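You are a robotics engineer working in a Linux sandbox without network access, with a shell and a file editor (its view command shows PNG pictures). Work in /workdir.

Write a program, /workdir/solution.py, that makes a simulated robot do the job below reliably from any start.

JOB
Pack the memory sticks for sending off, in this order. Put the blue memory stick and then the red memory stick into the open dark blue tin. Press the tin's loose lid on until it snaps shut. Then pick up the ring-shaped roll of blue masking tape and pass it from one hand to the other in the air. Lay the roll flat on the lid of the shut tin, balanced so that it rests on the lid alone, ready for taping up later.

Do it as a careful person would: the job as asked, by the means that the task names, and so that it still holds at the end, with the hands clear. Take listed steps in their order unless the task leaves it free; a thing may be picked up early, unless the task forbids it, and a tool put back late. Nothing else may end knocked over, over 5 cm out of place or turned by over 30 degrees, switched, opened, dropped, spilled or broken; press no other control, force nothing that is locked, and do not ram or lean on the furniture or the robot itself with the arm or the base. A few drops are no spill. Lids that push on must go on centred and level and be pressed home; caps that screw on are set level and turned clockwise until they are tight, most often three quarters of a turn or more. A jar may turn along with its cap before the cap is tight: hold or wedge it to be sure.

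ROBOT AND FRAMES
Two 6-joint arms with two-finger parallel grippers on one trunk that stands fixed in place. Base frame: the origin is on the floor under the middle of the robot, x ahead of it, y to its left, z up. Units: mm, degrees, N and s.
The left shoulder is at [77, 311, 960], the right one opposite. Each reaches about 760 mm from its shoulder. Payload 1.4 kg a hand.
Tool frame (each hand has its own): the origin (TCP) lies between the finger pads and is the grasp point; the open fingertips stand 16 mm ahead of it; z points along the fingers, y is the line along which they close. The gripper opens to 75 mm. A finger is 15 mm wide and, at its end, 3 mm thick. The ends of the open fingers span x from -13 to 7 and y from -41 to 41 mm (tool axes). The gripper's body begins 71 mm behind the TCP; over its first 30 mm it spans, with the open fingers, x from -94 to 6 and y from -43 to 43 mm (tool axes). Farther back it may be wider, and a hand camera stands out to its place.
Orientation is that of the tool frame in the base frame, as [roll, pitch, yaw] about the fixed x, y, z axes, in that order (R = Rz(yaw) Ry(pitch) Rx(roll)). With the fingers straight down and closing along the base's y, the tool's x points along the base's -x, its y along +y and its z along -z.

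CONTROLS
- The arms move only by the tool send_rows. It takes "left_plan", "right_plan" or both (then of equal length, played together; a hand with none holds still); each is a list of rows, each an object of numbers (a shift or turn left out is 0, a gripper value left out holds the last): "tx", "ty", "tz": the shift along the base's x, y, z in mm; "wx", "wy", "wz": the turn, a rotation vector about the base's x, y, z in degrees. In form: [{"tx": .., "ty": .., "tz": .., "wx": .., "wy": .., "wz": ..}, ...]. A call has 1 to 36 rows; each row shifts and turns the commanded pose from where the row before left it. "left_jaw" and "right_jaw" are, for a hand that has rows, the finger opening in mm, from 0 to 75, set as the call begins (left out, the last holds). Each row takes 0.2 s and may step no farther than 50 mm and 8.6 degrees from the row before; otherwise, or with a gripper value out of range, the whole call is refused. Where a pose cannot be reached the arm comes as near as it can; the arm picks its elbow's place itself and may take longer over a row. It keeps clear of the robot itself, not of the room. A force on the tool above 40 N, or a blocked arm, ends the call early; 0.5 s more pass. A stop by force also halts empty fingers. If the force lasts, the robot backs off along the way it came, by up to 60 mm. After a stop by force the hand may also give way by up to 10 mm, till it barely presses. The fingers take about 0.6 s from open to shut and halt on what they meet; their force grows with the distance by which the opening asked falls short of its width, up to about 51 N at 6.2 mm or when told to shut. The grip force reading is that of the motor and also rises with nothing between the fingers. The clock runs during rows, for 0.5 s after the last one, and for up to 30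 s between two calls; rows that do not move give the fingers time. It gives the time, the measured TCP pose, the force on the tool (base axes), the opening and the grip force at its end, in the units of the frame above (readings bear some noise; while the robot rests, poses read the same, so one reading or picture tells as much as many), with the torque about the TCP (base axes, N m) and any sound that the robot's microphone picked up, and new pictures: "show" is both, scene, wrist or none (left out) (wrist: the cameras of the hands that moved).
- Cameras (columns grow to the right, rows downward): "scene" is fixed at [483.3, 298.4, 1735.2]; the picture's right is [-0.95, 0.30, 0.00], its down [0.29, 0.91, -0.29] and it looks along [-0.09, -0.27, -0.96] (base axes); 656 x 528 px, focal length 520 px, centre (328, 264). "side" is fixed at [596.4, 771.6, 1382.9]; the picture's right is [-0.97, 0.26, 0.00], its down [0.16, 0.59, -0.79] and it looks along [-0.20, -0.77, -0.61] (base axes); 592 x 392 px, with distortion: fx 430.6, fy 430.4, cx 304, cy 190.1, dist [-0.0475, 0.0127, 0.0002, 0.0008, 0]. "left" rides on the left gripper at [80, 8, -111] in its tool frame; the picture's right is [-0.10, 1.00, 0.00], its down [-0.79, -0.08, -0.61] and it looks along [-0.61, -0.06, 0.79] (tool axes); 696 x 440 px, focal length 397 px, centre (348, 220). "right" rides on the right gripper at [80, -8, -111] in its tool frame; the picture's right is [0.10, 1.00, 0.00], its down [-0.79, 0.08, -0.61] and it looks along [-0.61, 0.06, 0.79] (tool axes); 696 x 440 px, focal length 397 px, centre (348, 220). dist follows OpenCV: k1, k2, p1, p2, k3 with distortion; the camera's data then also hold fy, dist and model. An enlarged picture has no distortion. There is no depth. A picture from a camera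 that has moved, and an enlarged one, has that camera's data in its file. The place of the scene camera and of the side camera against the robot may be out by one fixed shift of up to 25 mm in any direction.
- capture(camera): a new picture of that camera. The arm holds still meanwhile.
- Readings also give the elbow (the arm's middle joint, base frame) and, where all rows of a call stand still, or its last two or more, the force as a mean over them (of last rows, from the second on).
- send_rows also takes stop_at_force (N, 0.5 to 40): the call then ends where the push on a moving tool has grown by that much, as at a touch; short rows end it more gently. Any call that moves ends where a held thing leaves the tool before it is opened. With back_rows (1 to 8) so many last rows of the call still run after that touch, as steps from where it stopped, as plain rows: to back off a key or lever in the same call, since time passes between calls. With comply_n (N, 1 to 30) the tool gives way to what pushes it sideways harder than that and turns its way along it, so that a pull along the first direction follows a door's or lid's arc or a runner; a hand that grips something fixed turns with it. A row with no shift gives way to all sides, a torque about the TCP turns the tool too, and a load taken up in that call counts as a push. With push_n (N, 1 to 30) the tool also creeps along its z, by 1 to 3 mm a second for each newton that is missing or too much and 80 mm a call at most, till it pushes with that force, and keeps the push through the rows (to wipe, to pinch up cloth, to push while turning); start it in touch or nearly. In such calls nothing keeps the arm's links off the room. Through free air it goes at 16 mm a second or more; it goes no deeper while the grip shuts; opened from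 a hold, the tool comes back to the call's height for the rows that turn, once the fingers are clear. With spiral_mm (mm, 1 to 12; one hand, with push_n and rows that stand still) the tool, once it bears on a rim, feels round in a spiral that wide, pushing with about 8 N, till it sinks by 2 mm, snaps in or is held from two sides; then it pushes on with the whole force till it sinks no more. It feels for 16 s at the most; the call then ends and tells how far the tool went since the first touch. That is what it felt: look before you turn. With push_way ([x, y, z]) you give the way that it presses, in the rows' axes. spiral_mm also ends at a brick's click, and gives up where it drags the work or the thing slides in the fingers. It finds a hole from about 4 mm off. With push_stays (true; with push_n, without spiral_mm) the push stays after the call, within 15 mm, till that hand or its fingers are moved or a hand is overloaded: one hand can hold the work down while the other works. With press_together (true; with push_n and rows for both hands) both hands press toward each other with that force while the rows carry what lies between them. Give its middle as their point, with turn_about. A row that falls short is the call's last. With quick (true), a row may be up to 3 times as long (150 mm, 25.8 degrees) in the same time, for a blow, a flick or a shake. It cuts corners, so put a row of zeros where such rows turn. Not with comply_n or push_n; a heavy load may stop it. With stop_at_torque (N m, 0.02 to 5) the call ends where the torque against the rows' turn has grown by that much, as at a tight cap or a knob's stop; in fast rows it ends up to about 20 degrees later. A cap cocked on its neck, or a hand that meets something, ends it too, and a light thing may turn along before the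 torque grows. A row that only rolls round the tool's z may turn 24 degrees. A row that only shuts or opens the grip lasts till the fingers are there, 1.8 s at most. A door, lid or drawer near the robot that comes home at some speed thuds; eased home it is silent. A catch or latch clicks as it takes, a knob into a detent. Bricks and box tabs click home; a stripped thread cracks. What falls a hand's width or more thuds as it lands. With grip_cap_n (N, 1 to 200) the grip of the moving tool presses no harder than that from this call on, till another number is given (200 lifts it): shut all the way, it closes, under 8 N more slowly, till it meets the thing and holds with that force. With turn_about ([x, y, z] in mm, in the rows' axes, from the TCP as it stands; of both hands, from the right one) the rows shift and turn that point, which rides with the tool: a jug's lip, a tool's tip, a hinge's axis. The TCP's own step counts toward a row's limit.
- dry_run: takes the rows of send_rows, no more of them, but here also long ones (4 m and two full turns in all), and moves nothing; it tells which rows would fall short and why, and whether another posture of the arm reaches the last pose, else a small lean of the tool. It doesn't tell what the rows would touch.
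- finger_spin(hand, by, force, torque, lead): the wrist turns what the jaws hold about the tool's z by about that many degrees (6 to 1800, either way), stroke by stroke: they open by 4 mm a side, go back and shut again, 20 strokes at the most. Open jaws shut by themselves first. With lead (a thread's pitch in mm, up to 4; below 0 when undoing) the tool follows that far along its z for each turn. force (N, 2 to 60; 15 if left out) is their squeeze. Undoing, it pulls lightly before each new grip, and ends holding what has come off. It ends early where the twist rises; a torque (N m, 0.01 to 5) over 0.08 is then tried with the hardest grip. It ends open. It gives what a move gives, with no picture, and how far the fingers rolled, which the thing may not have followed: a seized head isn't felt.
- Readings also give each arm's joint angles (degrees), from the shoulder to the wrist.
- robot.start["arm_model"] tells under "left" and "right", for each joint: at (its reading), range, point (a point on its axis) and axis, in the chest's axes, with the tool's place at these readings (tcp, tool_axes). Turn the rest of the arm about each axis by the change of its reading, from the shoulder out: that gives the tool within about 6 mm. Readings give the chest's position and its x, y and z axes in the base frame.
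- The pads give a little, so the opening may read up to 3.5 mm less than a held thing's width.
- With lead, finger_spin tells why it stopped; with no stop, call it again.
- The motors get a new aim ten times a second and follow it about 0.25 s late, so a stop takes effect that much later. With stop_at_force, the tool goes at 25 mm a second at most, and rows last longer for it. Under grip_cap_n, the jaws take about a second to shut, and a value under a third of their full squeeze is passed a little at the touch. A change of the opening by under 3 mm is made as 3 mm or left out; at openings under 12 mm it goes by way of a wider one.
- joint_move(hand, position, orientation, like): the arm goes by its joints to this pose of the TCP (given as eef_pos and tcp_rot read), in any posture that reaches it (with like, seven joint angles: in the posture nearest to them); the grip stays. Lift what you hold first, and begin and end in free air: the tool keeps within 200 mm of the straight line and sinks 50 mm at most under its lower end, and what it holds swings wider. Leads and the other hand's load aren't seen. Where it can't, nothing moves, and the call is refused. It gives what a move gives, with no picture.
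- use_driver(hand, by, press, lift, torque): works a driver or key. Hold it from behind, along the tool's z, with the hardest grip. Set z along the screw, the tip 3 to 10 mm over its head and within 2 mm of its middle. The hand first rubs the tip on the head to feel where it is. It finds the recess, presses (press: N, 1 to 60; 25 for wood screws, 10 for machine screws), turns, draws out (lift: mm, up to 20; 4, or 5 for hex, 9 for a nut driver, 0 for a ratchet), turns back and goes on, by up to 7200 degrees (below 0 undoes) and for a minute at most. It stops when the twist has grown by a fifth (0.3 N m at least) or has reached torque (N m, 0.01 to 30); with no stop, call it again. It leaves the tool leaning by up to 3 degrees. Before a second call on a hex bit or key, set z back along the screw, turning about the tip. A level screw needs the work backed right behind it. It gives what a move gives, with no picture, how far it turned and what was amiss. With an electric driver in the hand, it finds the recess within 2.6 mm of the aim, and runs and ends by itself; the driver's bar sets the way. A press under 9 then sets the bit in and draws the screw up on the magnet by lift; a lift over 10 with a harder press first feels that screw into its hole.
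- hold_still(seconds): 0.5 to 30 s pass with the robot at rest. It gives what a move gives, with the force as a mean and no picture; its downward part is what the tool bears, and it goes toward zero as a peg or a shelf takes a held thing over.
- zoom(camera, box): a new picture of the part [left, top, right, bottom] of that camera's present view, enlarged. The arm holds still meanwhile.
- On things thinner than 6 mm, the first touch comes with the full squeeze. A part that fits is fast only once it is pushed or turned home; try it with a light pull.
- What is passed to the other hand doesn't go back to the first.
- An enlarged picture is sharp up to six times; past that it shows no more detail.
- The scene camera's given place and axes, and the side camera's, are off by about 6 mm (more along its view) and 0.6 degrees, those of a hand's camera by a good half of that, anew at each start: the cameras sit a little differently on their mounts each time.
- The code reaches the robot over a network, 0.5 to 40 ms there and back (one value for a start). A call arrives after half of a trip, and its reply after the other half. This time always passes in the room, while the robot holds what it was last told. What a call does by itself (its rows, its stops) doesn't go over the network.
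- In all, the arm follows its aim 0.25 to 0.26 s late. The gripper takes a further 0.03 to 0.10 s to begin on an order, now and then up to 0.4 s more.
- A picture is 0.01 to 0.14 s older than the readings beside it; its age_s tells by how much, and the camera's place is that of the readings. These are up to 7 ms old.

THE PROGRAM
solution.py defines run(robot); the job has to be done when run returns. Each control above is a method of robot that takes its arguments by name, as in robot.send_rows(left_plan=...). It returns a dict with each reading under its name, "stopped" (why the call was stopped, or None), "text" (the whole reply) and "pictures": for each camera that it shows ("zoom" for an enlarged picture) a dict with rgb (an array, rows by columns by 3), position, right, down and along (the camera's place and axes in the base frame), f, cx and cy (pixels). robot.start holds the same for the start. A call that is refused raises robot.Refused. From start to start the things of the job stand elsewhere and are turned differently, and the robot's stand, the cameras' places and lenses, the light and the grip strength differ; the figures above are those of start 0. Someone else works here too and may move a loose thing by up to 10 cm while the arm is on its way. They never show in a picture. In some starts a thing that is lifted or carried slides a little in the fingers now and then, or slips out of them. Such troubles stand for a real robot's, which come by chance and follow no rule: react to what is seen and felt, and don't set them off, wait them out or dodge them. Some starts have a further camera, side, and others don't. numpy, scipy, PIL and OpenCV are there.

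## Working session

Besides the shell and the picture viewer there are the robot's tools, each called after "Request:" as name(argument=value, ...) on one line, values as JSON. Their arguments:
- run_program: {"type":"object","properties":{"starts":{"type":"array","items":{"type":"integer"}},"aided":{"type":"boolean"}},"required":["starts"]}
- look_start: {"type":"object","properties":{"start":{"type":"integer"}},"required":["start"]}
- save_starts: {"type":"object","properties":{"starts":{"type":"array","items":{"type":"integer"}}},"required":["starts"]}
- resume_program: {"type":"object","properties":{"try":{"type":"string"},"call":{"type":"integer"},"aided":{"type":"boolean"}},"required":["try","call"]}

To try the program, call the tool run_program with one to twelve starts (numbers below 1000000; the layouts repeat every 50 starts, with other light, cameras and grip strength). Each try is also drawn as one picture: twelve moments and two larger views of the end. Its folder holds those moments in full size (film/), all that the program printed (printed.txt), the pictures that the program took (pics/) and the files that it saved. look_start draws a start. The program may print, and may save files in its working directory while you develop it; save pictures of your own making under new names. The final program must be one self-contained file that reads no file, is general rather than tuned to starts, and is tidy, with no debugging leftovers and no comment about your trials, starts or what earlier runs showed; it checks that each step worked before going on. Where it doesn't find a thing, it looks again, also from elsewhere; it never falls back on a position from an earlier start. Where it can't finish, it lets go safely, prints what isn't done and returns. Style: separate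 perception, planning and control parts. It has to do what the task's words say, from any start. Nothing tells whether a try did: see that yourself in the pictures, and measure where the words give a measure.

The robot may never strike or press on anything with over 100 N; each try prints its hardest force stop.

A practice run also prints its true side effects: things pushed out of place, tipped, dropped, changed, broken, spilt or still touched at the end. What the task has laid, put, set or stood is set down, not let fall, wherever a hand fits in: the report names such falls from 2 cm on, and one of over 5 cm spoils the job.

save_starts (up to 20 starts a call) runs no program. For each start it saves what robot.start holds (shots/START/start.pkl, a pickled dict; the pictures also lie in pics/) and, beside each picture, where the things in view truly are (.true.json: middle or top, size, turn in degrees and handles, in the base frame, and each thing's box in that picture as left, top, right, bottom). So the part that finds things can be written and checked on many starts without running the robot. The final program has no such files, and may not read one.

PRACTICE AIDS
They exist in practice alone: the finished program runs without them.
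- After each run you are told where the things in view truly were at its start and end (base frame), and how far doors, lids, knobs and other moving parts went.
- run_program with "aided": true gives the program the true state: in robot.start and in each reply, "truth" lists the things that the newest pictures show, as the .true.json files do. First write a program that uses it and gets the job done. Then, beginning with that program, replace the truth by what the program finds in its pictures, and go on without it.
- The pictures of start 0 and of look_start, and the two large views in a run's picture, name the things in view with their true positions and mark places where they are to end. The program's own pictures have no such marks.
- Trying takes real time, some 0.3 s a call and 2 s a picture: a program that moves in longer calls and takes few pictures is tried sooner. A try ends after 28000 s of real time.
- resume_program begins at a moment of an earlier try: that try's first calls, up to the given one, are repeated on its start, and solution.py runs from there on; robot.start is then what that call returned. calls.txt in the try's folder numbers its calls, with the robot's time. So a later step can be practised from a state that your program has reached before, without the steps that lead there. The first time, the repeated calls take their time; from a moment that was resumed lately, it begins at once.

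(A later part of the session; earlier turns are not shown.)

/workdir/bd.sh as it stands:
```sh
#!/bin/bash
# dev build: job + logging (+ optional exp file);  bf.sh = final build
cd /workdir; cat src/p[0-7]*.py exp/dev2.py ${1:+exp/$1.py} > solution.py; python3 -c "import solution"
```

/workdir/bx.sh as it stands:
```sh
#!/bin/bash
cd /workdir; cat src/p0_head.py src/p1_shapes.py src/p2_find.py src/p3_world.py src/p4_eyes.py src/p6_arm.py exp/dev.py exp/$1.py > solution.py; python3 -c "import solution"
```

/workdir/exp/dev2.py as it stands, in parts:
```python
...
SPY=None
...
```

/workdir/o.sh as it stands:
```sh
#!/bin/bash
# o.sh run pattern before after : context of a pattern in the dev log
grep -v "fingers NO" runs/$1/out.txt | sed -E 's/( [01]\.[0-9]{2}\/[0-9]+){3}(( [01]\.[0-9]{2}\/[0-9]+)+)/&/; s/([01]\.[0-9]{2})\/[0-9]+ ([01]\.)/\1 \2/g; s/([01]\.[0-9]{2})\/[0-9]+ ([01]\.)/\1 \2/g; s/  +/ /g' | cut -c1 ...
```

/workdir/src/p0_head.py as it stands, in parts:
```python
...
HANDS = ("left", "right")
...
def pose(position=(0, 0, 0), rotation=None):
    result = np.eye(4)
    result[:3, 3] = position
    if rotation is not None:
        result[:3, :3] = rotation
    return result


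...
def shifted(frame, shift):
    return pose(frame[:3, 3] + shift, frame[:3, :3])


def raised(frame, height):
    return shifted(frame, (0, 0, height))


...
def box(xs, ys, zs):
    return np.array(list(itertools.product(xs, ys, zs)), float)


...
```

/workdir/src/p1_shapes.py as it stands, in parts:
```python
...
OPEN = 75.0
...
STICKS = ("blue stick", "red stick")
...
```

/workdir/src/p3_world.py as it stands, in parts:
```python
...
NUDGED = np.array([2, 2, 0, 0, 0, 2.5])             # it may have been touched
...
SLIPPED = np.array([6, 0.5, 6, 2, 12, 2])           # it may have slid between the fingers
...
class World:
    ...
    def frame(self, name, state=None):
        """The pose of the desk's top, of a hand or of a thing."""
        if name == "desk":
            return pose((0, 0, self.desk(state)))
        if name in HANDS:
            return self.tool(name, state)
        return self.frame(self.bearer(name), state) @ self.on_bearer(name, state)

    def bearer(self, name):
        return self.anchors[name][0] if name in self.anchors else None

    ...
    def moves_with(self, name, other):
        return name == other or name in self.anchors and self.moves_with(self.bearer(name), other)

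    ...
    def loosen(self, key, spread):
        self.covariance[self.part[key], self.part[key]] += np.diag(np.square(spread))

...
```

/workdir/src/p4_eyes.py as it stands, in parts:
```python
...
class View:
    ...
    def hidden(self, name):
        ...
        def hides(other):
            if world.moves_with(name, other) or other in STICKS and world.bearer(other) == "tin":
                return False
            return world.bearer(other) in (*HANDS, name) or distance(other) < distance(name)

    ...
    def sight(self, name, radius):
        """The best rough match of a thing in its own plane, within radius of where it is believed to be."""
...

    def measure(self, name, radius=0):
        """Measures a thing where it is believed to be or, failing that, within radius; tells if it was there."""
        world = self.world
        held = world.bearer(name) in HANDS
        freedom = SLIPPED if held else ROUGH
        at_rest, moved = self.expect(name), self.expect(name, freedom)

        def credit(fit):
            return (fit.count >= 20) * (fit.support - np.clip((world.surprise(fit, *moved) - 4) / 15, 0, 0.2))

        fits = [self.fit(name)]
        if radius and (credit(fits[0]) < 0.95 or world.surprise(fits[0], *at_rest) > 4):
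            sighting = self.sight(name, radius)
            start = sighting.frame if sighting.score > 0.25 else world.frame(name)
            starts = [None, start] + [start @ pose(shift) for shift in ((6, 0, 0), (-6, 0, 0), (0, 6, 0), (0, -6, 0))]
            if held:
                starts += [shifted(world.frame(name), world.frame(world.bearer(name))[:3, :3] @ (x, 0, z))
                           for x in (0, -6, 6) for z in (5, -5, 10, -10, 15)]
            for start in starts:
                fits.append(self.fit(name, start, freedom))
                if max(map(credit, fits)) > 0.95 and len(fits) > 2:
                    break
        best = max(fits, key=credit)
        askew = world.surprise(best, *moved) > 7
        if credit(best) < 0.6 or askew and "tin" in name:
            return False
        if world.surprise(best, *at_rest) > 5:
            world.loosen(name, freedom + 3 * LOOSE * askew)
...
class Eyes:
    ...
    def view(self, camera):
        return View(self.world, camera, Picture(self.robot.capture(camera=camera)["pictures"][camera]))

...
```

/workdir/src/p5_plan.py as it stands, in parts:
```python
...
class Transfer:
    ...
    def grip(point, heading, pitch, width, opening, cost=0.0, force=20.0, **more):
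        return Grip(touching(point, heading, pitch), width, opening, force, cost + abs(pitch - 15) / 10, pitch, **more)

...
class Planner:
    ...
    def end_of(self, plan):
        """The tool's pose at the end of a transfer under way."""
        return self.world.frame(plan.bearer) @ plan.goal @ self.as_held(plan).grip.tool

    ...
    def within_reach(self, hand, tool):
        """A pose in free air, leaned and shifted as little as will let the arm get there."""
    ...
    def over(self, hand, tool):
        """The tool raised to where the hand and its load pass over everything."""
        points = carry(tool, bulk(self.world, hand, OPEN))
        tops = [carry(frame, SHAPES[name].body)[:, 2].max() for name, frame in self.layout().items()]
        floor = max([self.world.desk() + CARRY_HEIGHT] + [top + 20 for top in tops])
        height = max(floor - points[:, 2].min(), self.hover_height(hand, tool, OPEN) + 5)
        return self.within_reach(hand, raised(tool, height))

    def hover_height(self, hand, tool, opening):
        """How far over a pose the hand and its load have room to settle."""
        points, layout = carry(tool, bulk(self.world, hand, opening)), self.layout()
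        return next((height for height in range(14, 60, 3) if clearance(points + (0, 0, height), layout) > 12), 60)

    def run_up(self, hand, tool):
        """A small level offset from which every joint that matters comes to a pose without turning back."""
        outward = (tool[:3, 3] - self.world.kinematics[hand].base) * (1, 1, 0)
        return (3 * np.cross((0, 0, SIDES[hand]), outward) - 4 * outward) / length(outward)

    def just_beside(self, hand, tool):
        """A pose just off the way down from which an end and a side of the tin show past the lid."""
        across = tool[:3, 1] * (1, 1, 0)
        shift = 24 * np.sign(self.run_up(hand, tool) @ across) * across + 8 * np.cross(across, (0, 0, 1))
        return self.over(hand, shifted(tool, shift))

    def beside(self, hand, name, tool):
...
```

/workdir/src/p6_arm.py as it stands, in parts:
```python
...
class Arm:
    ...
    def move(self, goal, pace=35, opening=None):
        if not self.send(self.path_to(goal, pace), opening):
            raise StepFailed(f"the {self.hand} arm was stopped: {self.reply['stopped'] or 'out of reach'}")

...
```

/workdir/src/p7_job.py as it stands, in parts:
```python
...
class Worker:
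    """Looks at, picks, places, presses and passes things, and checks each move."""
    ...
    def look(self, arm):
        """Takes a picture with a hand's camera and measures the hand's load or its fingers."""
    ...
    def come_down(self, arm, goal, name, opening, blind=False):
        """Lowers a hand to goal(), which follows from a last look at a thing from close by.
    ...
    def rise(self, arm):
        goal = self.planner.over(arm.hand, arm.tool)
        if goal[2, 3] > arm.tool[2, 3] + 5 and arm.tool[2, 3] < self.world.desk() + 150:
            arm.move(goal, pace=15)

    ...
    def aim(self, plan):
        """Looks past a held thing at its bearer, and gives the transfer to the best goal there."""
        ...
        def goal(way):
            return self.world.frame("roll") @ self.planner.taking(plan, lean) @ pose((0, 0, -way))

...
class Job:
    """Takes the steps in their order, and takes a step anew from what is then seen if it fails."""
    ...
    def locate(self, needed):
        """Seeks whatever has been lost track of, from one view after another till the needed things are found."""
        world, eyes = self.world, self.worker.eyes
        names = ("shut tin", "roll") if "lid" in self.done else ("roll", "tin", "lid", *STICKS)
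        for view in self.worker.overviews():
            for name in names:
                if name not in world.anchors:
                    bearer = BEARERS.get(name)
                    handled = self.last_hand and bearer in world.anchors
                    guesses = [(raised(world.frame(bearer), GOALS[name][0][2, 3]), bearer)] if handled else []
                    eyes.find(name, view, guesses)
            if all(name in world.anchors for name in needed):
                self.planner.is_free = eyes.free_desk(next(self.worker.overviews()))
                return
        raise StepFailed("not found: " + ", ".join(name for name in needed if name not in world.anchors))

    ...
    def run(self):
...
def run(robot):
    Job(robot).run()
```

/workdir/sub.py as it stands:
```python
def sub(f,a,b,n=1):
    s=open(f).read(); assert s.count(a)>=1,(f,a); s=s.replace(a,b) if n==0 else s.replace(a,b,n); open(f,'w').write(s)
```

View /tmp/m.png

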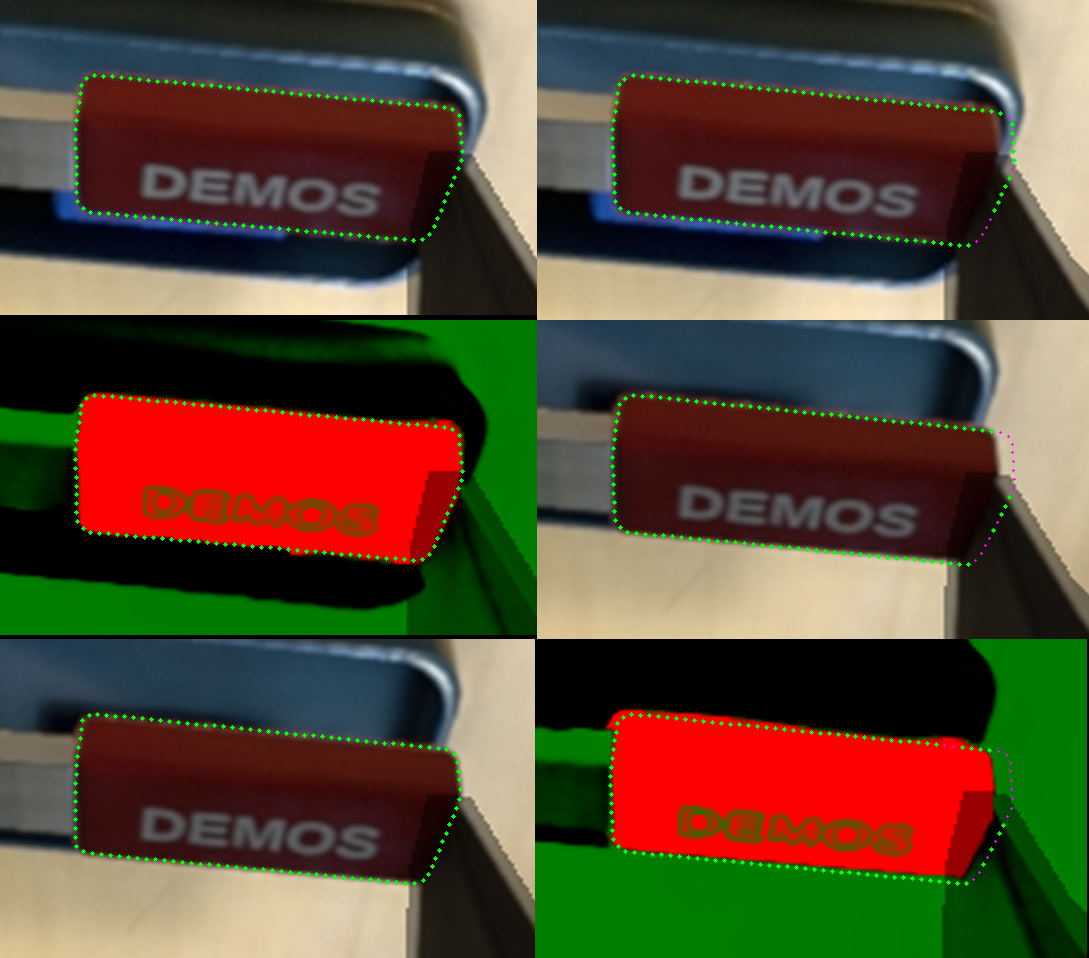

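```bash
cd /workdir && cat t34.py; cat > /tmp/e3.py <<'EOF'
from sub import sub
sub('src/p7_job.py','("roll", "tin", "lid", *STICKS)','("roll", "lid", "tin", *STICKS)')
sub('src/p4_eyes.py','''            if world.moves_with(name, other) or other in STICKS and world.bearer(other) == "tin":
                return False
''','''            if (world.bearer(name) in HANDS or world.moves_with(name, other)
                    or other in STICKS and world.bearer(other) == "tin"):
                return False
''')
sub('src/p4_eyes.py','''            sighting = self.sight(name, radius)
            start = sighting.frame if sighting.score > 0.25 else world.frame(name)
            starts = [None, start] + [start @ pose(shift) for shift in ((6, 0, 0), (-6, 0, 0), (0, 6, 0), (0, -6, 0))]
            if held:
                starts += [shifted(world.frame(name), world.frame(world.bearer(name))[:3, :3] @ (x, 0, z))
                           for x in (0, -6, 6) for z in (5, -5, 10, -10, 15)]
            for start in starts:
''','''            for start in self.restarts(name, radius):
''')
sub('src/p4_eyes.py','''    def measure(self, name, radius=0):''','''    def restarts(self, name, radius):
        """Poses from which to fit a thing anew: at and round its rough match and where it is believed to be."""
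        world, sighting = self.world, self.sight(name, radius)
        believed = world.frame(name)
        middles = [sighting.frame, believed] if sighting.score > 0.25 else [believed]
        starts = [None, middles[0]]
        starts += [middle @ pose(shift) for middle in middles for shift in ((6, 0, 0), (-6, 0, 0), (0, 6, 0), (0, -6, 0))]
        if world.bearer(name) in HANDS:
            axes = world.frame(world.bearer(name))[:3, :3]
            return starts + [shifted(believed, axes @ (x, 0, z)) for x in (0, -6, 6) for z in (5, -5, 10, -10, 15)]
        return starts + [believed @ pose(shift) for shift in box((-9, 9), (-9, 9), (0,)) if radius > 30]

    def measure(self, name, radius=0):''')
sub('src/p5_plan.py','''        across = tool[:3, 1] * (1, 1, 0)
        shift = 24 * np.sign(self.run_up(hand, tool) @ across) * across + 8 * np.cross(across, (0, 0, 1))
        return self.over(hand, shifted(tool, shift))
''','''        across = tool[:3, 1] * (1, 1, 0)
        tool = shifted(tool, 30 * np.sign(self.run_up(hand, tool) @ across) * across + 15 * np.cross((0, 0, 1), across))
        return self.within_reach(hand, raised(tool, self.hover_height(hand, tool, OPEN) + 3))
''')
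EOF
PYTHONPATH=. python3 /tmp/e3.py; cat > exp/e30.py <<'EOF'
class Stop(Exception): pass
def lab(self,plan):
    world,planner,arm=self.world,self.planner,self.arms[plan.hand]
    for rep in range(2):
        for strat in 'ABC':
            try:
                plan=self.aim(plan); goal=lambda: planner.end_of(plan); ok=''
                if strat!='A':
                    arm.move(planner.just_beside(arm.hand,goal()),pace=20); ok=self.look(arm).measure('tin',12)
                self.come_down(arm,goal,None if strat=='B' else 'tin',plan.grip.opening,True)
                self.eyes.view(arm.hand).measure('lid',15)
                T=SPY.truth; tr=np.subtract(T['lid']['centre'],T['tin']['centre'])[:2]; bl=(world.frame('lid')-world.frame('tin'))[:2,3]
                R=arm.tool[:2,:2]/np.linalg.norm(arm.tool[:2,:2],axis=0)
                print('RES',strat,ok,plan.grip.pitch,*(tr@R).round(1),*(bl@R).round(1))
            except StepFailed as e: print('RESFAIL',strat,e)
            world.loosen('tin',NUDGED); world.loosen('lid',SLIPPED/3); self.rise(arm)
    raise Stop()
Worker.press_on=lab
def main(robot):
    Job.STEPS={'lid':'lid'}
    try: Job(robot).run()
    except Stop: pass
EOF
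./bd.sh e30
```

```text
# replay the zoomed matches of the first scene search: t34.py run name
from rp import *
import json,os
def pic(f):
    d=json.load(open(f.replace('.png','.json'))); d['rgb']=cv2.imread(f)[...,::-1]; return d
def scene_case(run,name,verbose=True):
    L=pickle.load(open(f'runs/{run}/log.pkl','rb')); W=World(L[0])
    n=next(i for i,r in enumerate(L) if r['call']=='capture'); W.note(L[n-1])
    S=View(W,'scene',Picture(pic(sorted(glob.glob(f'runs/{run}/pics/*_scene.png'))[1])))
    tn={'tin':'tin','lid':'tin lid','roll':'masking tape'}[name]
    T=[t for t in L[n]['truth'] if t['name']==tn][0]
    cands=S.candidates(name,4); rank=[i for i,c in enumerate(cands) if length(c.frame[:2,3]-T['centre'][:2])<40]
    if not rank: print(run,name,'no candidate'); return
    c=cands[rank[0]]; best=None
    for f in sorted(glob.glob(f'runs/{run}/pics/*_zoom.png'))[:22]:
        P=Picture(pic(f),S.picture.wood)
        if length(P.pose[:3,3]-S.picture.pose[:3,3])>1: continue
        d=length(P.project(carry(inverse(P.pose),c.frame[:3,3]))-(P.width/2,P.height/2))
        if best is None or d<best[0]: best=d,P
    V=View(W,'scene',best[1]); W.put(name,c.frame,'desk',ROUGH); s=V.sight(name,12); f=V.fit(name,s.frame)
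    print(run,name,'rank',rank[0],[round(c.score,2) for c in cands],'sight %.2f support %.2f quality %.2f'%(s.score,f.support,f.support+s.score/2))
    return draw(V,name,[(f.view,(0,255,0))],1)
if __name__=='__main__':
    ims=[scene_case(os.path.basename(r),sys.argv[2]) for r in sorted(glob.glob('runs/'+sys.argv[1]))if os.path.exists(r+'/log.pkl')]
    sheet([i for i in ims if i is not None])
```

Request:
run_program(starts=[162,68,75,79,100,165,113,153], aided=true)

```text
start 162: the program ran to its end; ended at 106 s after 78 calls; force stops 0; side effects: travel tin/cap is still touched; picture: runs/025_start162/film.png
truly, at the start (base frame, mm): memory stick middle [450.0, 148.0, 754.0], turned 0.0 degrees; tin middle [483.0, 41.0, 758.0], turned -75.0 degrees; memory stick middle [460.0, -212.0, 754.0], turned 0.0 degrees; masking tape middle [526.0, 321.0, 762.0], turned -48.0 degrees; tin lid middle [460.0, -130.0, 751.0], turned 0.0 degrees; patch lead plug middle [635.0, 160.0, 756.0], turned 112.0 degrees; field recorder stop key middle [650.0, 296.0, 790.0], slid to -0.0 (shut 0.0, open 2.0); patch lead plug middle [635.0, 50.0, 756.0], turned -112.0 degrees; field recorder record key middle [650.0, 328.0, 790.0], slid to -0.0 (shut 0.0, open 2.0); recorder level wheel middle [670.0, 266.0, 771.0], turned to 135.0 degrees (shut 0.0, open 270.0); recorder power switch middle [652.0, 372.0, 792.0], slid to 0.0 (shut 0.0, open 8.0); patch lead middle [674.0, 107.0, 753.0]; memory card middle [620.0, 449.0, 772.0], turned -90.0 degrees; field recorder middle [718.0, 330.0, 769.0], turned -90.0 degrees; memory card middle [620.0, 483.0, 772.0], turned -90.0 degrees
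truly, at the end (base frame, mm): memory stick middle [450.0, 148.0, 754.0], turned 0.0 degrees; tin middle [483.0, 40.0, 758.0], turned -74.0 degrees; memory stick middle [460.0, -212.0, 754.0], turned 0.0 degrees; masking tape middle [526.0, 321.0, 762.0], turned -48.0 degrees; tin lid middle [484.0, 41.0, 795.0], turned 107.0 degrees; patch lead plug middle [635.0, 50.0, 756.0], turned -112.0 degrees; patch lead plug middle [635.0, 160.0, 756.0], turned 112.0 degrees; patch lead middle [674.0, 107.0, 753.0]; recorder level wheel middle [670.0, 266.0, 771.0], turned to 135.0 degrees (shut 0.0, open 270.0); field recorder stop key middle [650.0, 296.0, 790.0], slid to -0.0 (shut 0.0, open 2.0); field recorder record key middle [650.0, 328.0, 790.0], slid to -0.0 (shut 0.0, open 2.0); microfibre cloth middle [736.0, -234.0, 753.0], its own corners [[566.0, -400.0, 753.0], [890.0, -402.0, 753.0], [898.0, -79.0, 754.0], [575.0, -77.0, 753.0]], 100% lying open; mug middle [870.0, -15.0, 797.0], turned 10.0 degrees; field recorder middle [718.0, 330.0, 769.0], turned -90.0 degrees; recorder power switch middle [652.0, 372.0, 792.0], slid to 0.0 (shut 0.0, open 8.0); test key middle [876.0, 100.0, 794.0], slid to -0.0 (shut 0.0, open 2.0)
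truly, parts that move: field recorder stop key slides from 0 (shut) to 2 (open) mm: -0 at the start, -0 to -0 on the way, -0 at the end; field recorder record key slides from 0 (shut) to 2 (open) mm: -0 at the start, -0 to -0 on the way, -0 at the end; recorder level wheel turns from 0 (shut) to 270 (open) degrees: 135 at the start, 135 to 135 on the way, 135 at the end; recorder power switch slides from 0 (shut) to 8 (open) mm: 0 at the start, 0 to 0 on the way, 0 at the end; top pedestal drawer slides from 0 (shut) to 455 (open) mm: 0 at the start, 0 to 0 on the way, 0 at the end; test key slides from 0 (shut) to 2 (open) mm: -0 at the start, -0 to -0 on the way, -0 at the end
END calls 78 clock 106.1 real 264

start 68: the program ran to its end; ended at 134 s after 101 calls; force stops 0; side effects: travel tin/cap is still touched; picture: runs/025_start68/film.png
truly, at the start (base frame, mm): memory stick middle [550.0, 148.0, 754.0], turned 0.0 degrees; tin middle [562.0, 57.0, 758.0], turned 162.0 degrees; memory stick middle [560.0, -212.0, 754.0], turned 0.0 degrees; masking tape middle [568.0, 340.0, 762.0], turned -105.0 degrees; tin lid middle [560.0, -130.0, 751.0], turned 0.0 degrees
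truly, at the end (base frame, mm): memory stick middle [550.0, 148.0, 754.0], turned 0.0 degrees; tin middle [524.0, 16.0, 758.0], turned 163.0 degrees; memory stick middle [560.0, -212.0, 754.0], turned 0.0 degrees; masking tape middle [568.0, 340.0, 762.0], turned -105.0 degrees; tin lid middle [523.0, 15.0, 793.0], turned -18.0 degrees; patch lead plug middle [735.0, 50.0, 756.0], turned -112.0 degrees; patch lead plug middle [735.0, 160.0, 756.0], turned 112.0 degrees; patch lead middle [774.0, 107.0, 753.0]; recorder level wheel middle [770.0, 266.0, 771.0], turned to 135.0 degrees (shut 0.0, open 270.0); field recorder stop key middle [750.0, 296.0, 790.0], slid to -0.0 (shut 0.0, open 2.0); field recorder record key middle [750.0, 328.0, 790.0], slid to -0.0 (shut 0.0, open 2.0); microfibre cloth middle [836.0, -234.0, 753.0], its own corners [[666.0, -400.0, 753.0], [990.0, -402.0, 753.0], [998.0, -79.0, 754.0], [675.0, -77.0, 753.0]], 100% lying open; field recorder middle [818.0, 330.0, 769.0], turned -90.0 degrees; recorder power switch middle [752.0, 372.0, 792.0], slid to 0.0 (shut 0.0, open 8.0); mug middle [970.0, -15.0, 797.0], turned 10.0 degrees
truly, parts that move: recorder level wheel turns from 0 (shut) to 270 (open) degrees: 135 at the start, 135 to 135 on the way, 135 at the end; field recorder stop key slides from 0 (shut) to 2 (open) mm: -0 at the start, -0 to -0 on the way, -0 at the end; field recorder record key slides from 0 (shut) to 2 (open) mm: -0 at the start, -0 to -0 on the way, -0 at the end; recorder power switch slides from 0 (shut) to 8 (open) mm: 0 at the start, 0 to 0 on the way, 0 at the end; top pedestal drawer slides from 0 (shut) to 455 (open) mm: 0 at the start, 0 to 0 on the way, 0 at the end
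END calls 101 clock 134.3 real 325

start 75: the program ran to its end; ended at 158 s after 108 calls; force stops 0; side effects: travel tin/cap is still touched; picture: runs/025_start75/film.png
truly, at the start (base frame, mm): memory stick middle [500.0, 98.0, 754.0], turned 0.0 degrees; tin middle [541.0, -39.0, 758.0], turned 116.0 degrees; memory stick middle [510.0, -262.0, 754.0], turned 0.0 degrees; masking tape middle [420.0, 268.0, 762.0], turned 66.0 degrees; tin lid middle [510.0, -180.0, 751.0], turned 0.0 degrees
truly, at the end (base frame, mm): memory stick middle [500.0, 98.0, 754.0], turned 0.0 degrees; tin middle [511.0, -52.0, 758.0], turned 121.0 degrees; memory stick middle [510.0, -262.0, 754.0], turned 0.0 degrees; masking tape middle [420.0, 268.0, 762.0], turned 66.0 degrees; tin lid middle [511.0, -52.0, 790.0], turned 122.0 degrees; patch lead plug middle [685.0, 0.0, 756.0], turned -112.0 degrees; patch lead plug middle [685.0, 110.0, 756.0], turned 112.0 degrees; patch lead middle [724.0, 57.0, 753.0]; recorder level wheel middle [720.0, 216.0, 771.0], turned to 135.0 degrees (shut 0.0, open 270.0); field recorder stop key middle [700.0, 246.0, 790.0], slid to -0.0 (shut 0.0, open 2.0); microfibre cloth middle [786.0, -284.0, 753.0], its own corners [[616.0, -450.0, 753.0], [940.0, -452.0, 753.0], [948.0, -129.0, 754.0], [625.0, -127.0, 753.0]], 100% lying open; field recorder record key middle [700.0, 278.0, 790.0], slid to -0.0 (shut 0.0, open 2.0); mug middle [920.0, -65.0, 797.0], turned 10.0 degrees; field recorder middle [768.0, 280.0, 769.0], turned -90.0 degrees; recorder power switch middle [702.0, 322.0, 792.0], slid to 0.0 (shut 0.0, open 8.0)
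truly, parts that move: recorder level wheel turns from 0 (shut) to 270 (open) degrees: 135 at the start, 135 to 135 on the way, 135 at the end; field recorder stop key slides from 0 (shut) to 2 (open) mm: -0 at the start, -0 to -0 on the way, -0 at the end; top pedestal drawer slides from 0 (shut) to 455 (open) mm: 0 at the start, 0 to 0 on the way, 0 at the end; field recorder record key slides from 0 (shut) to 2 (open) mm: -0 at the start, -0 to -0 on the way, -0 at the end; recorder power switch slides from 0 (shut) to 8 (open) mm: 0 at the start, 0 to 0 on the way, 0 at the end; test key slides from 0 (shut) to 2 (open) mm: -0 at the start, -0 to -0 on the way, -0 at the end; middle pedestal drawer slides from 0 (shut) to 455 (open) mm: 0 at the start, 0 to 0 on the way, 0 at the end
END calls 108 clock 158.2 real 386

start 79: the program ran to its end; ended at 95 s after 84 calls; force stops 0; side effects: travel tin/cap is still touched; picture: runs/025_start79/film.png
truly, at the start (base frame, mm): memory stick middle [450.0, 148.0, 754.0], turned 0.0 degrees; tin middle [398.0, -65.0, 758.0], turned -176.0 degrees; memory stick middle [460.0, -212.0, 754.0], turned 0.0 degrees; masking tape middle [348.0, 156.0, 762.0], turned -100.0 degrees; tin lid middle [460.0, -130.0, 751.0], turned 0.0 degrees; memory card middle [620.0, 449.0, 772.0], turned -90.0 degrees; memory card middle [620.0, 483.0, 772.0], turned -90.0 degrees; memory card middle [620.0, 517.0, 772.0], turned -90.0 degrees; card rack middle [620.0, 500.0, 759.0], turned -90.0 degrees; memory card middle [620.0, 551.0, 772.0], turned -90.0 degrees; patch lead plug middle [635.0, 50.0, 756.0], turned -112.0 degrees; recorder power switch middle [652.0, 372.0, 792.0], slid to 0.0 (shut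 0.0, open 8.0); field recorder record key middle [650.0, 328.0, 790.0], slid to -0.0 (shut 0.0, open 2.0); microfibre cloth middle [736.0, -234.0, 753.0], its own corners [[566.0, -400.0, 753.0], [890.0, -402.0, 753.0], [898.0, -79.0, 754.0], [575.0, -77.0, 753.0]], 100% lying open; field recorder stop key middle [650.0, 296.0, 790.0], slid to -0.0 (shut 0.0, open 2.0)
truly, at the end (base frame, mm): memory stick middle [450.0, 148.0, 754.0], turned 0.0 degrees; tin middle [397.0, -66.0, 758.0], turned -176.0 degrees; memory stick middle [460.0, -212.0, 754.0], turned 0.0 degrees; masking tape middle [348.0, 156.0, 762.0], turned -100.0 degrees; tin lid middle [397.0, -65.0, 794.0], turned 5.0 degrees; patch lead plug middle [635.0, 50.0, 756.0], turned -112.0 degrees; patch lead plug middle [635.0, 160.0, 756.0], turned 112.0 degrees; patch lead middle [674.0, 107.0, 753.0]; top pedestal drawer middle [573.0, -70.0, 503.0], slid to 0.0 (shut 0.0, open 455.0); microfibre cloth middle [736.0, -234.0, 753.0], its own corners [[566.0, -400.0, 753.0], [890.0, -402.0, 753.0], [898.0, -79.0, 754.0], [575.0, -77.0, 753.0]], 100% lying open; memory card middle [620.0, 449.0, 772.0], turned -90.0 degrees; memory card middle [620.0, 483.0, 772.0], turned -90.0 degrees; memory card middle [620.0, 517.0, 772.0], turned -90.0 degrees; card rack middle [620.0, 500.0, 759.0], turned -90.0 degrees; memory card middle [620.0, 551.0, 772.0], turned -90.0 degrees; recorder power switch middle [652.0, 372.0, 792.0], slid to 0.0 (shut 0.0, open 8.0)
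truly, parts that move: recorder power switch slides from 0 (shut) to 8 (open) mm: 0 at the start, 0 to 0 on the way, 0 at the end; field recorder record key slides from 0 (shut) to 2 (open) mm: -0 at the start, -0 to -0 on the way, -0 at the end; field recorder stop key slides from 0 (shut) to 2 (open) mm: -0 at the start, -0 to -0 on the way, -0 at the end; top pedestal drawer slides from 0 (shut) to 455 (open) mm: 0 at the start, 0 to 0 on the way, 0 at the end
END calls 84 clock 94.9 real 260

start 100: the program ran to its end; ended at 99 s after 83 calls; force stops 0; side effects: travel tin/cap is still touched; picture: runs/025_start100/film.png
truly, at the start (base frame, mm): memory stick middle [500.0, 98.0, 754.0], turned 0.0 degrees; tin middle [466.0, -1.0, 758.0], turned 84.0 degrees; memory stick middle [510.0, -262.0, 754.0], turned 0.0 degrees; masking tape middle [566.0, 278.0, 762.0], turned -128.0 degrees; tin lid middle [510.0, -180.0, 751.0], turned 0.0 degrees
truly, at the end (base frame, mm): memory stick middle [500.0, 98.0, 754.0], turned 0.0 degrees; tin middle [464.0, -1.0, 758.0], turned 84.0 degrees; memory stick middle [510.0, -262.0, 754.0], turned 0.0 degrees; masking tape middle [566.0, 278.0, 762.0], turned -128.0 degrees; tin lid middle [465.0, -8.0, 790.0], turned 84.0 degrees; patch lead plug middle [685.0, 0.0, 756.0], turned -112.0 degrees; patch lead plug middle [685.0, 110.0, 756.0], turned 112.0 degrees; patch lead middle [724.0, 57.0, 753.0]; recorder level wheel middle [720.0, 216.0, 771.0], turned to 135.0 degrees (shut 0.0, open 270.0); field recorder stop key middle [700.0, 246.0, 790.0], slid to -0.0 (shut 0.0, open 2.0); top pedestal drawer middle [623.0, -120.0, 503.0], slid to 0.0 (shut 0.0, open 455.0);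 field recorder record key middle [700.0, 278.0, 790.0], slid to -0.0 (shut 0.0, open 2.0); field recorder middle [768.0, 280.0, 769.0], turned -90.0 degrees; recorder power switch middle [702.0, 322.0, 792.0], slid to 0.0 (shut 0.0, open 8.0); microfibre cloth middle [786.0, -284.0, 753.0], its own corners [[616.0, -450.0, 753.0], [940.0, -452.0, 753.0], [948.0, -129.0, 754.0], [625.0, -127.0, 753.0]], 100% lying open; mug middle [920.0, -65.0, 797.0], turned 10.0 degrees
truly, parts that move: recorder level wheel turns from 0 (shut) to 270 (open) degrees: 135 at the start, 135 to 135 on the way, 135 at the end; field recorder stop key slides from 0 (shut) to 2 (open) mm: -0 at the start, -0 to -0 on the way, -0 at the end; top pedestal drawer slides from 0 (shut) to 455 (open) mm: 0 at the start, 0 to 0 on the way, 0 at the end; field recorder record key slides from 0 (shut) to 2 (open) mm: -0 at the start, -0 to -0 on the way, -0 at the end; middle pedestal drawer slides from 0 (shut) to 455 (open) mm: 0 at the start, 0 to 0 on the way, 0 at the end; recorder power switch slides from 0 (shut) to 8 (open) mm: 0 at the start, 0 to 0 on the way, 0 at the end
END calls 83 clock 98.8 real 257

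start 165: the program ran to its end; ended at 121 s after 96 calls; force stops 0; side effects: travel tin/cap is still touched; picture: runs/025_start165/film.png
truly, at the start (base frame, mm): memory stick middle [500.0, 98.0, 754.0], turned 0.0 degrees; tin middle [471.0, 3.0, 758.0], turned 88.0 degrees; memory stick middle [510.0, -262.0, 754.0], turned 0.0 degrees; masking tape middle [468.0, 253.0, 762.0], turned 156.0 degrees; tin lid middle [510.0, -180.0, 751.0], turned 0.0 degrees; patch lead plug middle [685.0, 0.0, 756.0], turned -112.0 degrees
truly, at the end (base frame, mm): memory stick middle [500.0, 98.0, 754.0], turned 0.0 degrees; tin middle [469.0, 1.0, 758.0], turned 87.0 degrees; memory stick middle [510.0, -262.0, 754.0], turned 0.0 degrees; masking tape middle [468.0, 253.0, 762.0], turned 156.0 degrees; tin lid middle [467.0, -7.0, 795.0], turned 86.0 degrees; patch lead plug middle [685.0, 0.0, 756.0], turned -112.0 degrees; patch lead plug middle [685.0, 110.0, 756.0], turned 112.0 degrees; patch lead middle [724.0, 57.0, 753.0]; recorder level wheel middle [720.0, 216.0, 771.0], turned to 135.0 degrees (shut 0.0, open 270.0); field recorder stop key middle [700.0, 246.0, 790.0], slid to -0.0 (shut 0.0, open 2.0); field recorder record key middle [700.0, 278.0, 790.0], slid to -0.0 (shut 0.0, open 2.0); field recorder middle [768.0, 280.0, 769.0], turned -90.0 degrees; recorder power switch middle [702.0, 322.0, 792.0], slid to 0.0 (shut 0.0, open 8.0); microfibre cloth middle [786.0, -284.0, 753.0], its own corners [[616.0, -450.0, 753.0], [940.0, -452.0, 753.0], [948.0, -129.0, 754.0], [625.0, -127.0, 753.0]], 100% lying open; mug middle [920.0, -65.0, 797.0], turned 10.0 degrees
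truly, parts that move: field recorder stop key slides from 0 (shut) to 2 (open) mm: -0 at the start, -0 to -0 on the way, -0 at the end; recorder level wheel turns from 0 (shut) to 270 (open) degrees: 135 at the start, 135 to 135 on the way, 135 at the end; field recorder record key slides from 0 (shut) to 2 (open) mm: -0 at the start, -0 to -0 on the way, -0 at the end; recorder power switch slides from 0 (shut) to 8 (open) mm: 0 at the start, 0 to 0 on the way, 0 at the end; top pedestal drawer slides from 0 (shut) to 455 (open) mm: 0 at the start, 0 to 0 on the way, 0 at the end
END calls 96 clock 120.8 real 314

start 113: the program ran to its end; ended at 94 s after 79 calls; force stops 0; side effects: travel tin/cap is still touched; picture: runs/025_start113/film.png
truly, at the start (base frame, mm): memory stick middle [500.0, 48.0, 754.0], turned 0.0 degrees; tin middle [524.0, -139.0, 758.0], turned 2.0 degrees; memory stick middle [510.0, -312.0, 754.0], turned 0.0 degrees; masking tape middle [530.0, 243.0, 762.0], turned -77.0 degrees; tin lid middle [510.0, -230.0, 751.0], turned 0.0 degrees; memory card middle [670.0, 417.0, 772.0], turned -90.0 degrees; memory card middle [670.0, 451.0, 772.0], turned -90.0 degrees; memory card middle [670.0, 383.0, 772.0], turned -90.0 degrees; memory card middle [670.0, 349.0, 772.0], turned -90.0 degrees; card rack middle [670.0, 400.0, 759.0], turned -90.0 degrees; solid state drive middle [644.0, 630.0, 808.0], turned -90.0 degrees
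truly, at the end (base frame, mm): memory stick middle [500.0, 48.0, 754.0], turned 0.0 degrees; tin middle [524.0, -65.0, 758.0], turned 0.0 degrees; memory stick middle [510.0, -312.0, 754.0], turned 0.0 degrees; masking tape middle [530.0, 243.0, 762.0], turned -77.0 degrees; tin lid middle [525.0, -65.0, 793.0], turned 1.0 degrees; patch lead plug middle [685.0, -50.0, 756.0], turned -112.0 degrees; patch lead plug middle [685.0, 60.0, 756.0], turned 112.0 degrees; patch lead middle [724.0, 7.0, 753.0]; recorder level wheel middle [720.0, 166.0, 771.0], turned to 135.0 degrees (shut 0.0, open 270.0); field recorder stop key middle [700.0, 196.0, 790.0], slid to -0.0 (shut 0.0, open 2.0); top pedestal drawer middle [623.0, -170.0, 503.0], slid to 0.0 (shut 0.0, open 455.0); field recorder record key middle [700.0, 228.0, 790.0], slid to -0.0 (shut 0.0, open 2.0); field recorder middle [768.0, 230.0, 769.0], turned -90.0 degrees; microfibre cloth middle [786.0, -334.0, 753.0], its own corners [[616.0, -500.0, 753.0], [940.0, -502.0, 753.0], [948.0, -179.0, 754.0], [625.0, -177.0, 753.0]], 100% lying open; recorder power switch middle [702.0, 272.0, 792.0], slid to 0.0 (shut 0.0, open 8.0); mug middle [920.0, -115.0, 797.0], turned 10.0 degrees
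truly, parts that move: top pedestal drawer slides from 0 (shut) to 455 (open) mm: 0 at the start, 0 to 0 on the way, 0 at the end; recorder level wheel turns from 0 (shut) to 270 (open) degrees: 135 at the start, 135 to 135 on the way, 135 at the end; field recorder stop key slides from 0 (shut) to 2 (open) mm: -0 at the start, -0 to -0 on the way, -0 at the end; field recorder record key slides from 0 (shut) to 2 (open) mm: -0 at the start, -0 to -0 on the way, -0 at the end; middle pedestal drawer slides from 0 (shut) to 455 (open) mm: 0 at the start, 0 to 0 on the way, 0 at the end; recorder power switch slides from 0 (shut) to 8 (open) mm: 0 at the start, 0 to 0 on the way, 0 at the end
END calls 79 clock 94.4 real 243

start 153: the program ran to its end; ended at 70 s after 56 calls; force stops 0; side effects: travel tin was pushed out of place; travel tin/cap is still touched; picture: runs/025_start153/film.png
truly, at the start (base frame, mm): memory stick middle [500.0, 148.0, 754.0], turned 0.0 degrees; tin middle [503.0, -34.0, 758.0], turned 48.0 degrees; memory stick middle [510.0, -212.0, 754.0], turned 0.0 degrees; masking tape middle [440.0, 331.0, 762.0], turned 178.0 degrees; tin lid middle [510.0, -130.0, 751.0], turned 0.0 degrees; patch lead plug middle [685.0, 160.0, 756.0], turned 112.0 degrees; patch lead plug middle [685.0, 50.0, 756.0], turned -112.0 degrees; field recorder stop key middle [700.0, 296.0, 790.0], slid to -0.0 (shut 0.0, open 2.0); field recorder record key middle [700.0, 328.0, 790.0], slid to -0.0 (shut 0.0, open 2.0); recorder level wheel middle [720.0, 266.0, 771.0], turned to 135.0 degrees (shut 0.0, open 270.0); patch lead middle [724.0, 107.0, 753.0]; recorder power switch middle [702.0, 372.0, 792.0], slid to 0.0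 (shut 0.0, open 8.0)
truly, at the end (base frame, mm): memory stick middle [500.0, 148.0, 754.0], turned 0.0 degrees; tin middle [534.0, -124.0, 796.0], turned 48.0 degrees; memory stick middle [510.0, -212.0, 754.0], turned 0.0 degrees; masking tape middle [440.0, 331.0, 762.0], turned 178.0 degrees; tin lid middle [534.0, -124.0, 806.0], turned 48.0 degrees; patch lead plug middle [685.0, 50.0, 756.0], turned -112.0 degrees; microfibre cloth middle [786.0, -234.0, 753.0], its own corners [[616.0, -400.0, 753.0], [940.0, -402.0, 753.0], [948.0, -79.0, 754.0], [625.0, -77.0, 753.0]], 100% lying open; patch lead middle [724.0, 107.0, 753.0]; patch lead plug middle [685.0, 160.0, 756.0], turned 112.0 degrees; top pedestal drawer middle [623.0, -70.0, 503.0], slid to 0.0 (shut 0.0, open 455.0); mug middle [920.0, -15.0, 797.0], turned 10.0 degrees; recorder level wheel middle [720.0, 266.0, 771.0], turned to 135.0 degrees (shut 0.0, open 270.0)
truly, parts that move: field recorder stop key slides from 0 (shut) to 2 (open) mm: -0 at the start, -0 to -0 on the way, -0 at the end; field recorder record key slides from 0 (shut) to 2 (open) mm: -0 at the start, -0 to -0 on the way, -0 at the end; recorder level wheel turns from 0 (shut) to 270 (open) degrees: 135 at the start, 135 to 135 on the way, 135 at the end; recorder power switch slides from 0 (shut) to 8 (open) mm: 0 at the start, 0 to 0 on the way, 0 at the end; top pedestal drawer slides from 0 (shut) to 455 (open) mm: 0 at the start, 0 to 0 on the way, 0 at the end; middle pedestal drawer slides from 0 (shut) to 455 (open) mm: 0 at the start, 0 to 0 on the way, 0 at the end
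Traceback (most recent call last):
END calls 56 clock 69.8 real 178
```

```bash
cd /workdir && for s in 162 68 75 79 100 165 113 153; do echo "== $s"; grep -E "^RES" runs/025_start$s/out.txt | tr '\n' '|'; echo; done; grep -E "snap|Error" runs/025_start153/out.txt; tail -12 runs/025_start153/out.txt | cut -c1-200
```

```text
== 162
RES A  24 0.0 0.0 0.6 -0.7|RES B True 24 -1.0 -0.3 -1.3 -0.7|RES C True 24 0.0 0.0 -0.6 -1.8|RES A  24 -1.0 -0.3 0.7 -0.3|RES B True 24 0.0 0.0 0.2 -0.4|RES C True 24 0.3 -0.9 0.5 -1.8|
== 68
RES A  24 0.0 0.0 -1.1 1.1|RES B True 24 1.3 -5.7 -0.1 -2.7|RES C True 24 -0.3 -0.9 -0.7 -1.1|RES A  24 -1.6 -1.6 -1.2 0.2|RES B True 24 0.0 0.0 -1.5 1.4|RES C True 24 0.3 1.0 -1.9 1.4|
== 75
RES A  17 3.4 -1.4 2.4 -2.6|RES B True 17 2.1 3.9 0.9 1.0|RES C True 17 -3.7 3.5 1.9 0.2|RES A  17 1.5 4.8 0.6 3.7|RES B True 17 2.7 3.1 1.8 1.2|RES C True 17 -0.8 -0.6 2.2 -1.3|
== 79
RES A  10 -4.9 -1.3 -0.1 -1.0|RES B True 10 1.1 -1.9 1.8 -1.4|RES C True 10 -0.1 1.0 -1.4 0.8|RES A  10 -4.1 0.7 0.4 0.1|RES B True 10 3.3 -3.7 3.6 -2.3|RES C True 10 -2.1 0.8 -3.2 1.8|
== 100
RES A  17 0.0 0.0 -0.3 -0.5|RES B True 17 2.9 -1.3 1.7 -0.1|RES C True 17 0.0 0.0 -1.2 -1.3|RES A  17 0.0 0.0 -1.1 -0.9|RES B True 17 3.9 -1.4 0.8 -0.2|RES C True 17 5.7 -2.7 -0.0 -0.5|
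== 165
RES A  17 -8.9 2.4 -0.5 0.2|RES B True 17 2.0 -1.1 0.2 -0.2|RES C True 17 -1.0 0.0 -0.2 -0.0|RES A  17 3.0 -0.1 0.7 -0.1|RES B True 17 3.9 -1.2 0.7 -0.2|RES C True 17 8.0 0.4 0.3 0.0|
== 113
RES A  17 -2.0 -0.1 -0.9 0.8|RES B True 17 3.1 -2.9 2.1 -1.1|RES C True 17 -0.0 1.0 -0.5 -0.2|RES A  17 1.3 -6.0 0.3 -0.6|RES B True 17 1.0 -1.0 -0.3 -0.3|RES C True 17 -2.0 0.9 -3.0 1.1|
== 153
RES A  17 2.8 0.1 1.7 0.6|RES B True 17 2.2 -0.6 0.0 -0.5|RES C True 17 0.7 -0.7 -1.7 -0.5|RESFAIL A the tin is not where it was|
   # 51 heard: snap
RecursionError: maximum recursion depth exceeded
  File "solution.py", line 703, in frame
    return self.frame(self.bearer(name), state) @ self.on_bearer(name, state)
           ~~~~~~~~~~^^^^^^^^^^^^^^^^^^^^^^^^^^
  File "solution.py", line 703, in frame
    return self.frame(self.bearer(name), state) @ self.on_bearer(name, state)
           ~~~~~~~~~~^^^^^^^^^^^^^^^^^^^^^^^^^^
  File "solution.py", line 703, in frame
    return self.frame(self.bearer(name), state) @ self.on_bearer(name, state)
           ~~~~~~~~~~^^^^^^^^^^^^^^^^^^^^^^^^^^
  [Previous line repeated 985 more times]
RecursionError: maximum recursion depth exceeded
END calls 56 clock 69.8 real 178
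```

```bash
cd /workdir && grep -A24 Traceback runs/025_start153/out.txt | grep -E "File" | head; for s in 165 100; do ./o.sh 025_start$s "RES" 9 0 | grep -E "tin@|RES" | cut -c1-150; done
```

```text
  File "solution.py", line 1871, in run
  File "solution.py", line 1897, in main
  File "solution.py", line 1780, in run
  File "solution.py", line 1769, in attempt
  File "solution.py", line 1764, in advance
  File "solution.py", line 1736, in carry_out
  File "solution.py", line 1883, in lab
  File "solution.py", line 1549, in aim
  File "solution.py", line 1235, in end_of
 33 r tin@desk ok sh0.8 0.95 0.99 0.99/97 d12.3/0.5 [468. 3.4 749.4] yaw 87.3 tilt 0.0 ERR [-3. 0.4 -0.1] -1
 36 r tin@desk ok sh0.2 0.97/30 d1.6/0.1 [468.2 3.7 749.5] yaw 87.2 tilt 0.0 ERR [-2.8 0.7 0. ] -1
 39 r tin@desk ok sh0.3 0.93 0.59 0.88 0.95/21 d8.1/0.5 [466.4 11.5 749.5] yaw 86.7 tilt 0.0 ERR [-4.6 8.5 0. ] -1
 42 r tin@desk ok sh0.2 1.00/22 d0.9/0.3 [466.7 11.8 749.5] yaw 86.9 tilt 0.0 ERR [-4.3 8.8 0. ] -1
RES A 17 -8.9 2.4 -0.5 0.2
 47 r tin@desk ok sh0.8 0.96/106 d6.9/0.8 [469.1 8.2 749.6] yaw 87.9 tilt 0.1 ERR [-1.9 5.2 0.1] 1
 49 r tin@desk ok sh0.4 0.97/70 d4.7/0.4 [469. 7.1 749.7] yaw 87.4 tilt 0.1 ERR [-2. 4.1 0.2] 0
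RES B True 17 2.0 -1.1 0.2 -0.2
 57 r tin@desk ok sh0.8 0.95/98 d0.8/0.4 [469. 6.5 749.8] yaw 87.8 tilt 0.1 ERR [-2. 4.5 0.3] -0
 59 r tin@desk ok sh0.4 0.96/69 d3.5/0.3 [469.1 5.7 749.9] yaw 87.3 tilt 0.1 ERR [-1.9 3.7 0.4] -1
 62 r tin@desk ok sh0.2 0.86 0.64 0.37 1.00 0.89 1.00/22 d2.6/0.2 [468.7 5.9 749.8] yaw 87.6 tilt 0.1 ERR [-2.3 3.8 0.3] -0
RES C True 17 -1.0 0.0 -0.2 -0.0
 67 r tin@desk ok sh0.8 0.89 0.92 0.92 0.90 0.66 0.88 0.89 0.90 0.65 0.92 0.90 0.32 0.90 0.53 0.38/39 d3.5/0.4 [466.7 5. 750. ] yaw 87.3 tilt 0.1 ERR 
 70 r tin@desk ok sh0.2 0.74 0.55 0.71 0.86 0.79 0.70 0.65/33 d5.5/0.6 [466. 3.4 750.1] yaw 86.7 tilt 0.1 ERR [-2.9 3.4 0.6] -0
 73 r tin@desk ok sh0.2 0.77 1.00 0.97/34 d3.1/0.4 [466.5 4.1 749.7] yaw 86.8 tilt 0.1 ERR [-2.5 4.1 0.2] -0
RES A 17 3.0 -0.1 0.7 -0.1
 78 r tin@desk ok sh0.8 0.90 0.94 0.94 0.95/97 d2.1/0.4 [465.1 4. 749.9] yaw 86.6 tilt 0.1 ERR [-3.9 3.9 0.4] -0
 80 r tin@desk ok sh0.4 0.97/60 d2.4/0.1 [465.8 3.3 749.8] yaw 86.3 tilt 0.1 ERR [-3.2 3.3 0.3] -1
RES B True 17 3.9 -1.2 0.7 -0.2
 88 r tin@desk ok sh0.8 0.92 0.96 0.95/98 d2.2/0.4 [463.9 3.2 749.9] yaw 86.0 tilt 0.1 ERR [-5.1 3.2 0.4] -1
 90 r tin@desk ok sh0.4 1.00/60 d2.9/0.1 [464.9 2.6 749.9] yaw 85.7 tilt 0.1 ERR [-4.1 2.6 0.4] -1
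 93 r tin@desk ok sh0.2 0.91 0.42 0.93 0.55 0.91 0.95/39 d3.3/1.1 [465. 2.3 750. ] yaw 85.3 tilt 0.1 ERR [-3.9 2.3 0.5] -2
RES C True 17 8.0 0.4 0.3 0.0
 26 r tin@desk ok sh0.8 0.90 0.89 0.90 0.90 0.67 0.90 0.90 0.90 0.60 0.61 0.90 0.57 0.27 0.90 0.44/45 d4.0/0.7 [456.8 3.5 750.2] yaw 83.5 tilt 0.0 ERR
 29 r tin@desk ok sh0.2 0.36 0.91 1.00/22 d1.6/0.2 [456.1 3.3 750.4] yaw 83.5 tilt 0.0 ERR [-9.9 4.3 0.9] -0
RES A 17 0.0 0.0 -0.3 -0.5
 34 r tin@desk ok sh0.8 0.94 0.97 0.97/101 d2.7/0.4 [454.6 2.8 750.9] yaw 83.5 tilt 0.0 ERR [-10.4 4.8 1.4] -0
 36 r tin@desk ok sh0.4 0.92 0.86 0.85 0.61 0.86 0.62 0.86 0.61 0.86 0.86 0.86/61 d3.4/0.1 [454.7 2.5 751.1] yaw 83.3 tilt 0.0 ERR [-10.3 4.5 1.6] -1
RES B True 17 2.9 -1.3 1.7 -0.1
 44 r tin@desk ok sh0.8 0.95/97 d2.1/0.3 [453.8 2.9 751.2] yaw 83.3 tilt 0.0 ERR [-11.2 4.9 1.7] -1
 46 r tin@desk ok sh0.4 0.88 0.88 0.86 0.61 0.87 0.03 0.86 0.97/66 d2.8/0.1 [453.7 2.4 751.5] yaw 83.0 tilt 0.0 ERR [-11.3 4.4 2. ] -1
 49 r tin@desk ok sh0.2 0.68 0.68 0.78 0.00 0.66 1.00/22 d2.7/0.3 [453.5 2.5 751.3] yaw 83.3 tilt 0.0 ERR [-11.5 4.5 1.8] -1
 52 r tin@desk ok sh0.2 1.00/22 d0.5/0.0 [453.5 2.5 751.4] yaw 83.3 tilt 0.0 ERR [-11.5 4.5 1.9] -1
RES C True 17 0.0 0.0 -1.2 -1.3
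 57 r tin@desk ok sh0.8 0.96/100 d0.8/0.5 [453.3 2. 751.5] yaw 83.9 tilt 0.0 ERR [-10.7 4. 2. ] -0
 60 r tin@desk ok sh0.2 0.90 0.36 0.95/21 d1.8/0.3 [452.5 1.6 751.6] yaw 84.0 tilt 0.0 ERR [-11.5 3.6 2.1] 0
RES A 17 0.0 0.0 -1.1 -0.9
 65 r tin@desk ok sh0.8 0.96/100 d0.8/0.3 [452.8 1. 751.6] yaw 84.0 tilt 0.0 ERR [-10.2 4. 2.1] 0
 67 r tin@desk ok sh0.4 0.82 0.80 0.80 0.64 0.77 0.03 0.86 0.92 0.77 0.77 0.90/52 d2.7/0.2 [453. 0.2 751.7] yaw 83.7 tilt 0.0 ERR [-10. 3.2 2.2] -0
RES B True 17 3.9 -1.4 0.8 -0.2
 75 r tin@desk ok sh0.8 0.95/97 d2.3/0.3 [452.1 1.2 751.8] yaw 83.3 tilt 0.0 ERR [-11.9 3.2 2.3] -1
 77 r tin@desk ok sh0.4 0.78 0.78 0.78 0.64 0.78 0.14 0.78 0.85 0.78 0.78 0.78/52 d2.0/0.1 [452.5 0.7 752. ] yaw 83.1 tilt 0.0 ERR [-11.5 2.7 2.5] -1
 80 r tin@desk ok sh0.2 0.95/20 d2.4/0.2 [452.4 0.1 752.1] yaw 82.8 tilt 0.0 ERR [-11.6 2.1 2.6] -1
RES C True 17 5.7 -2.7 -0.0 -0.5
```

```bash
cd /workdir && python3 rp.py 025_start165 36:tin 39:tin 90:tin 93:tin 025_start100/77:tin 025_start100/80:tin 025_start100/60:tin  >/dev/null
```

```text
(no output)
```

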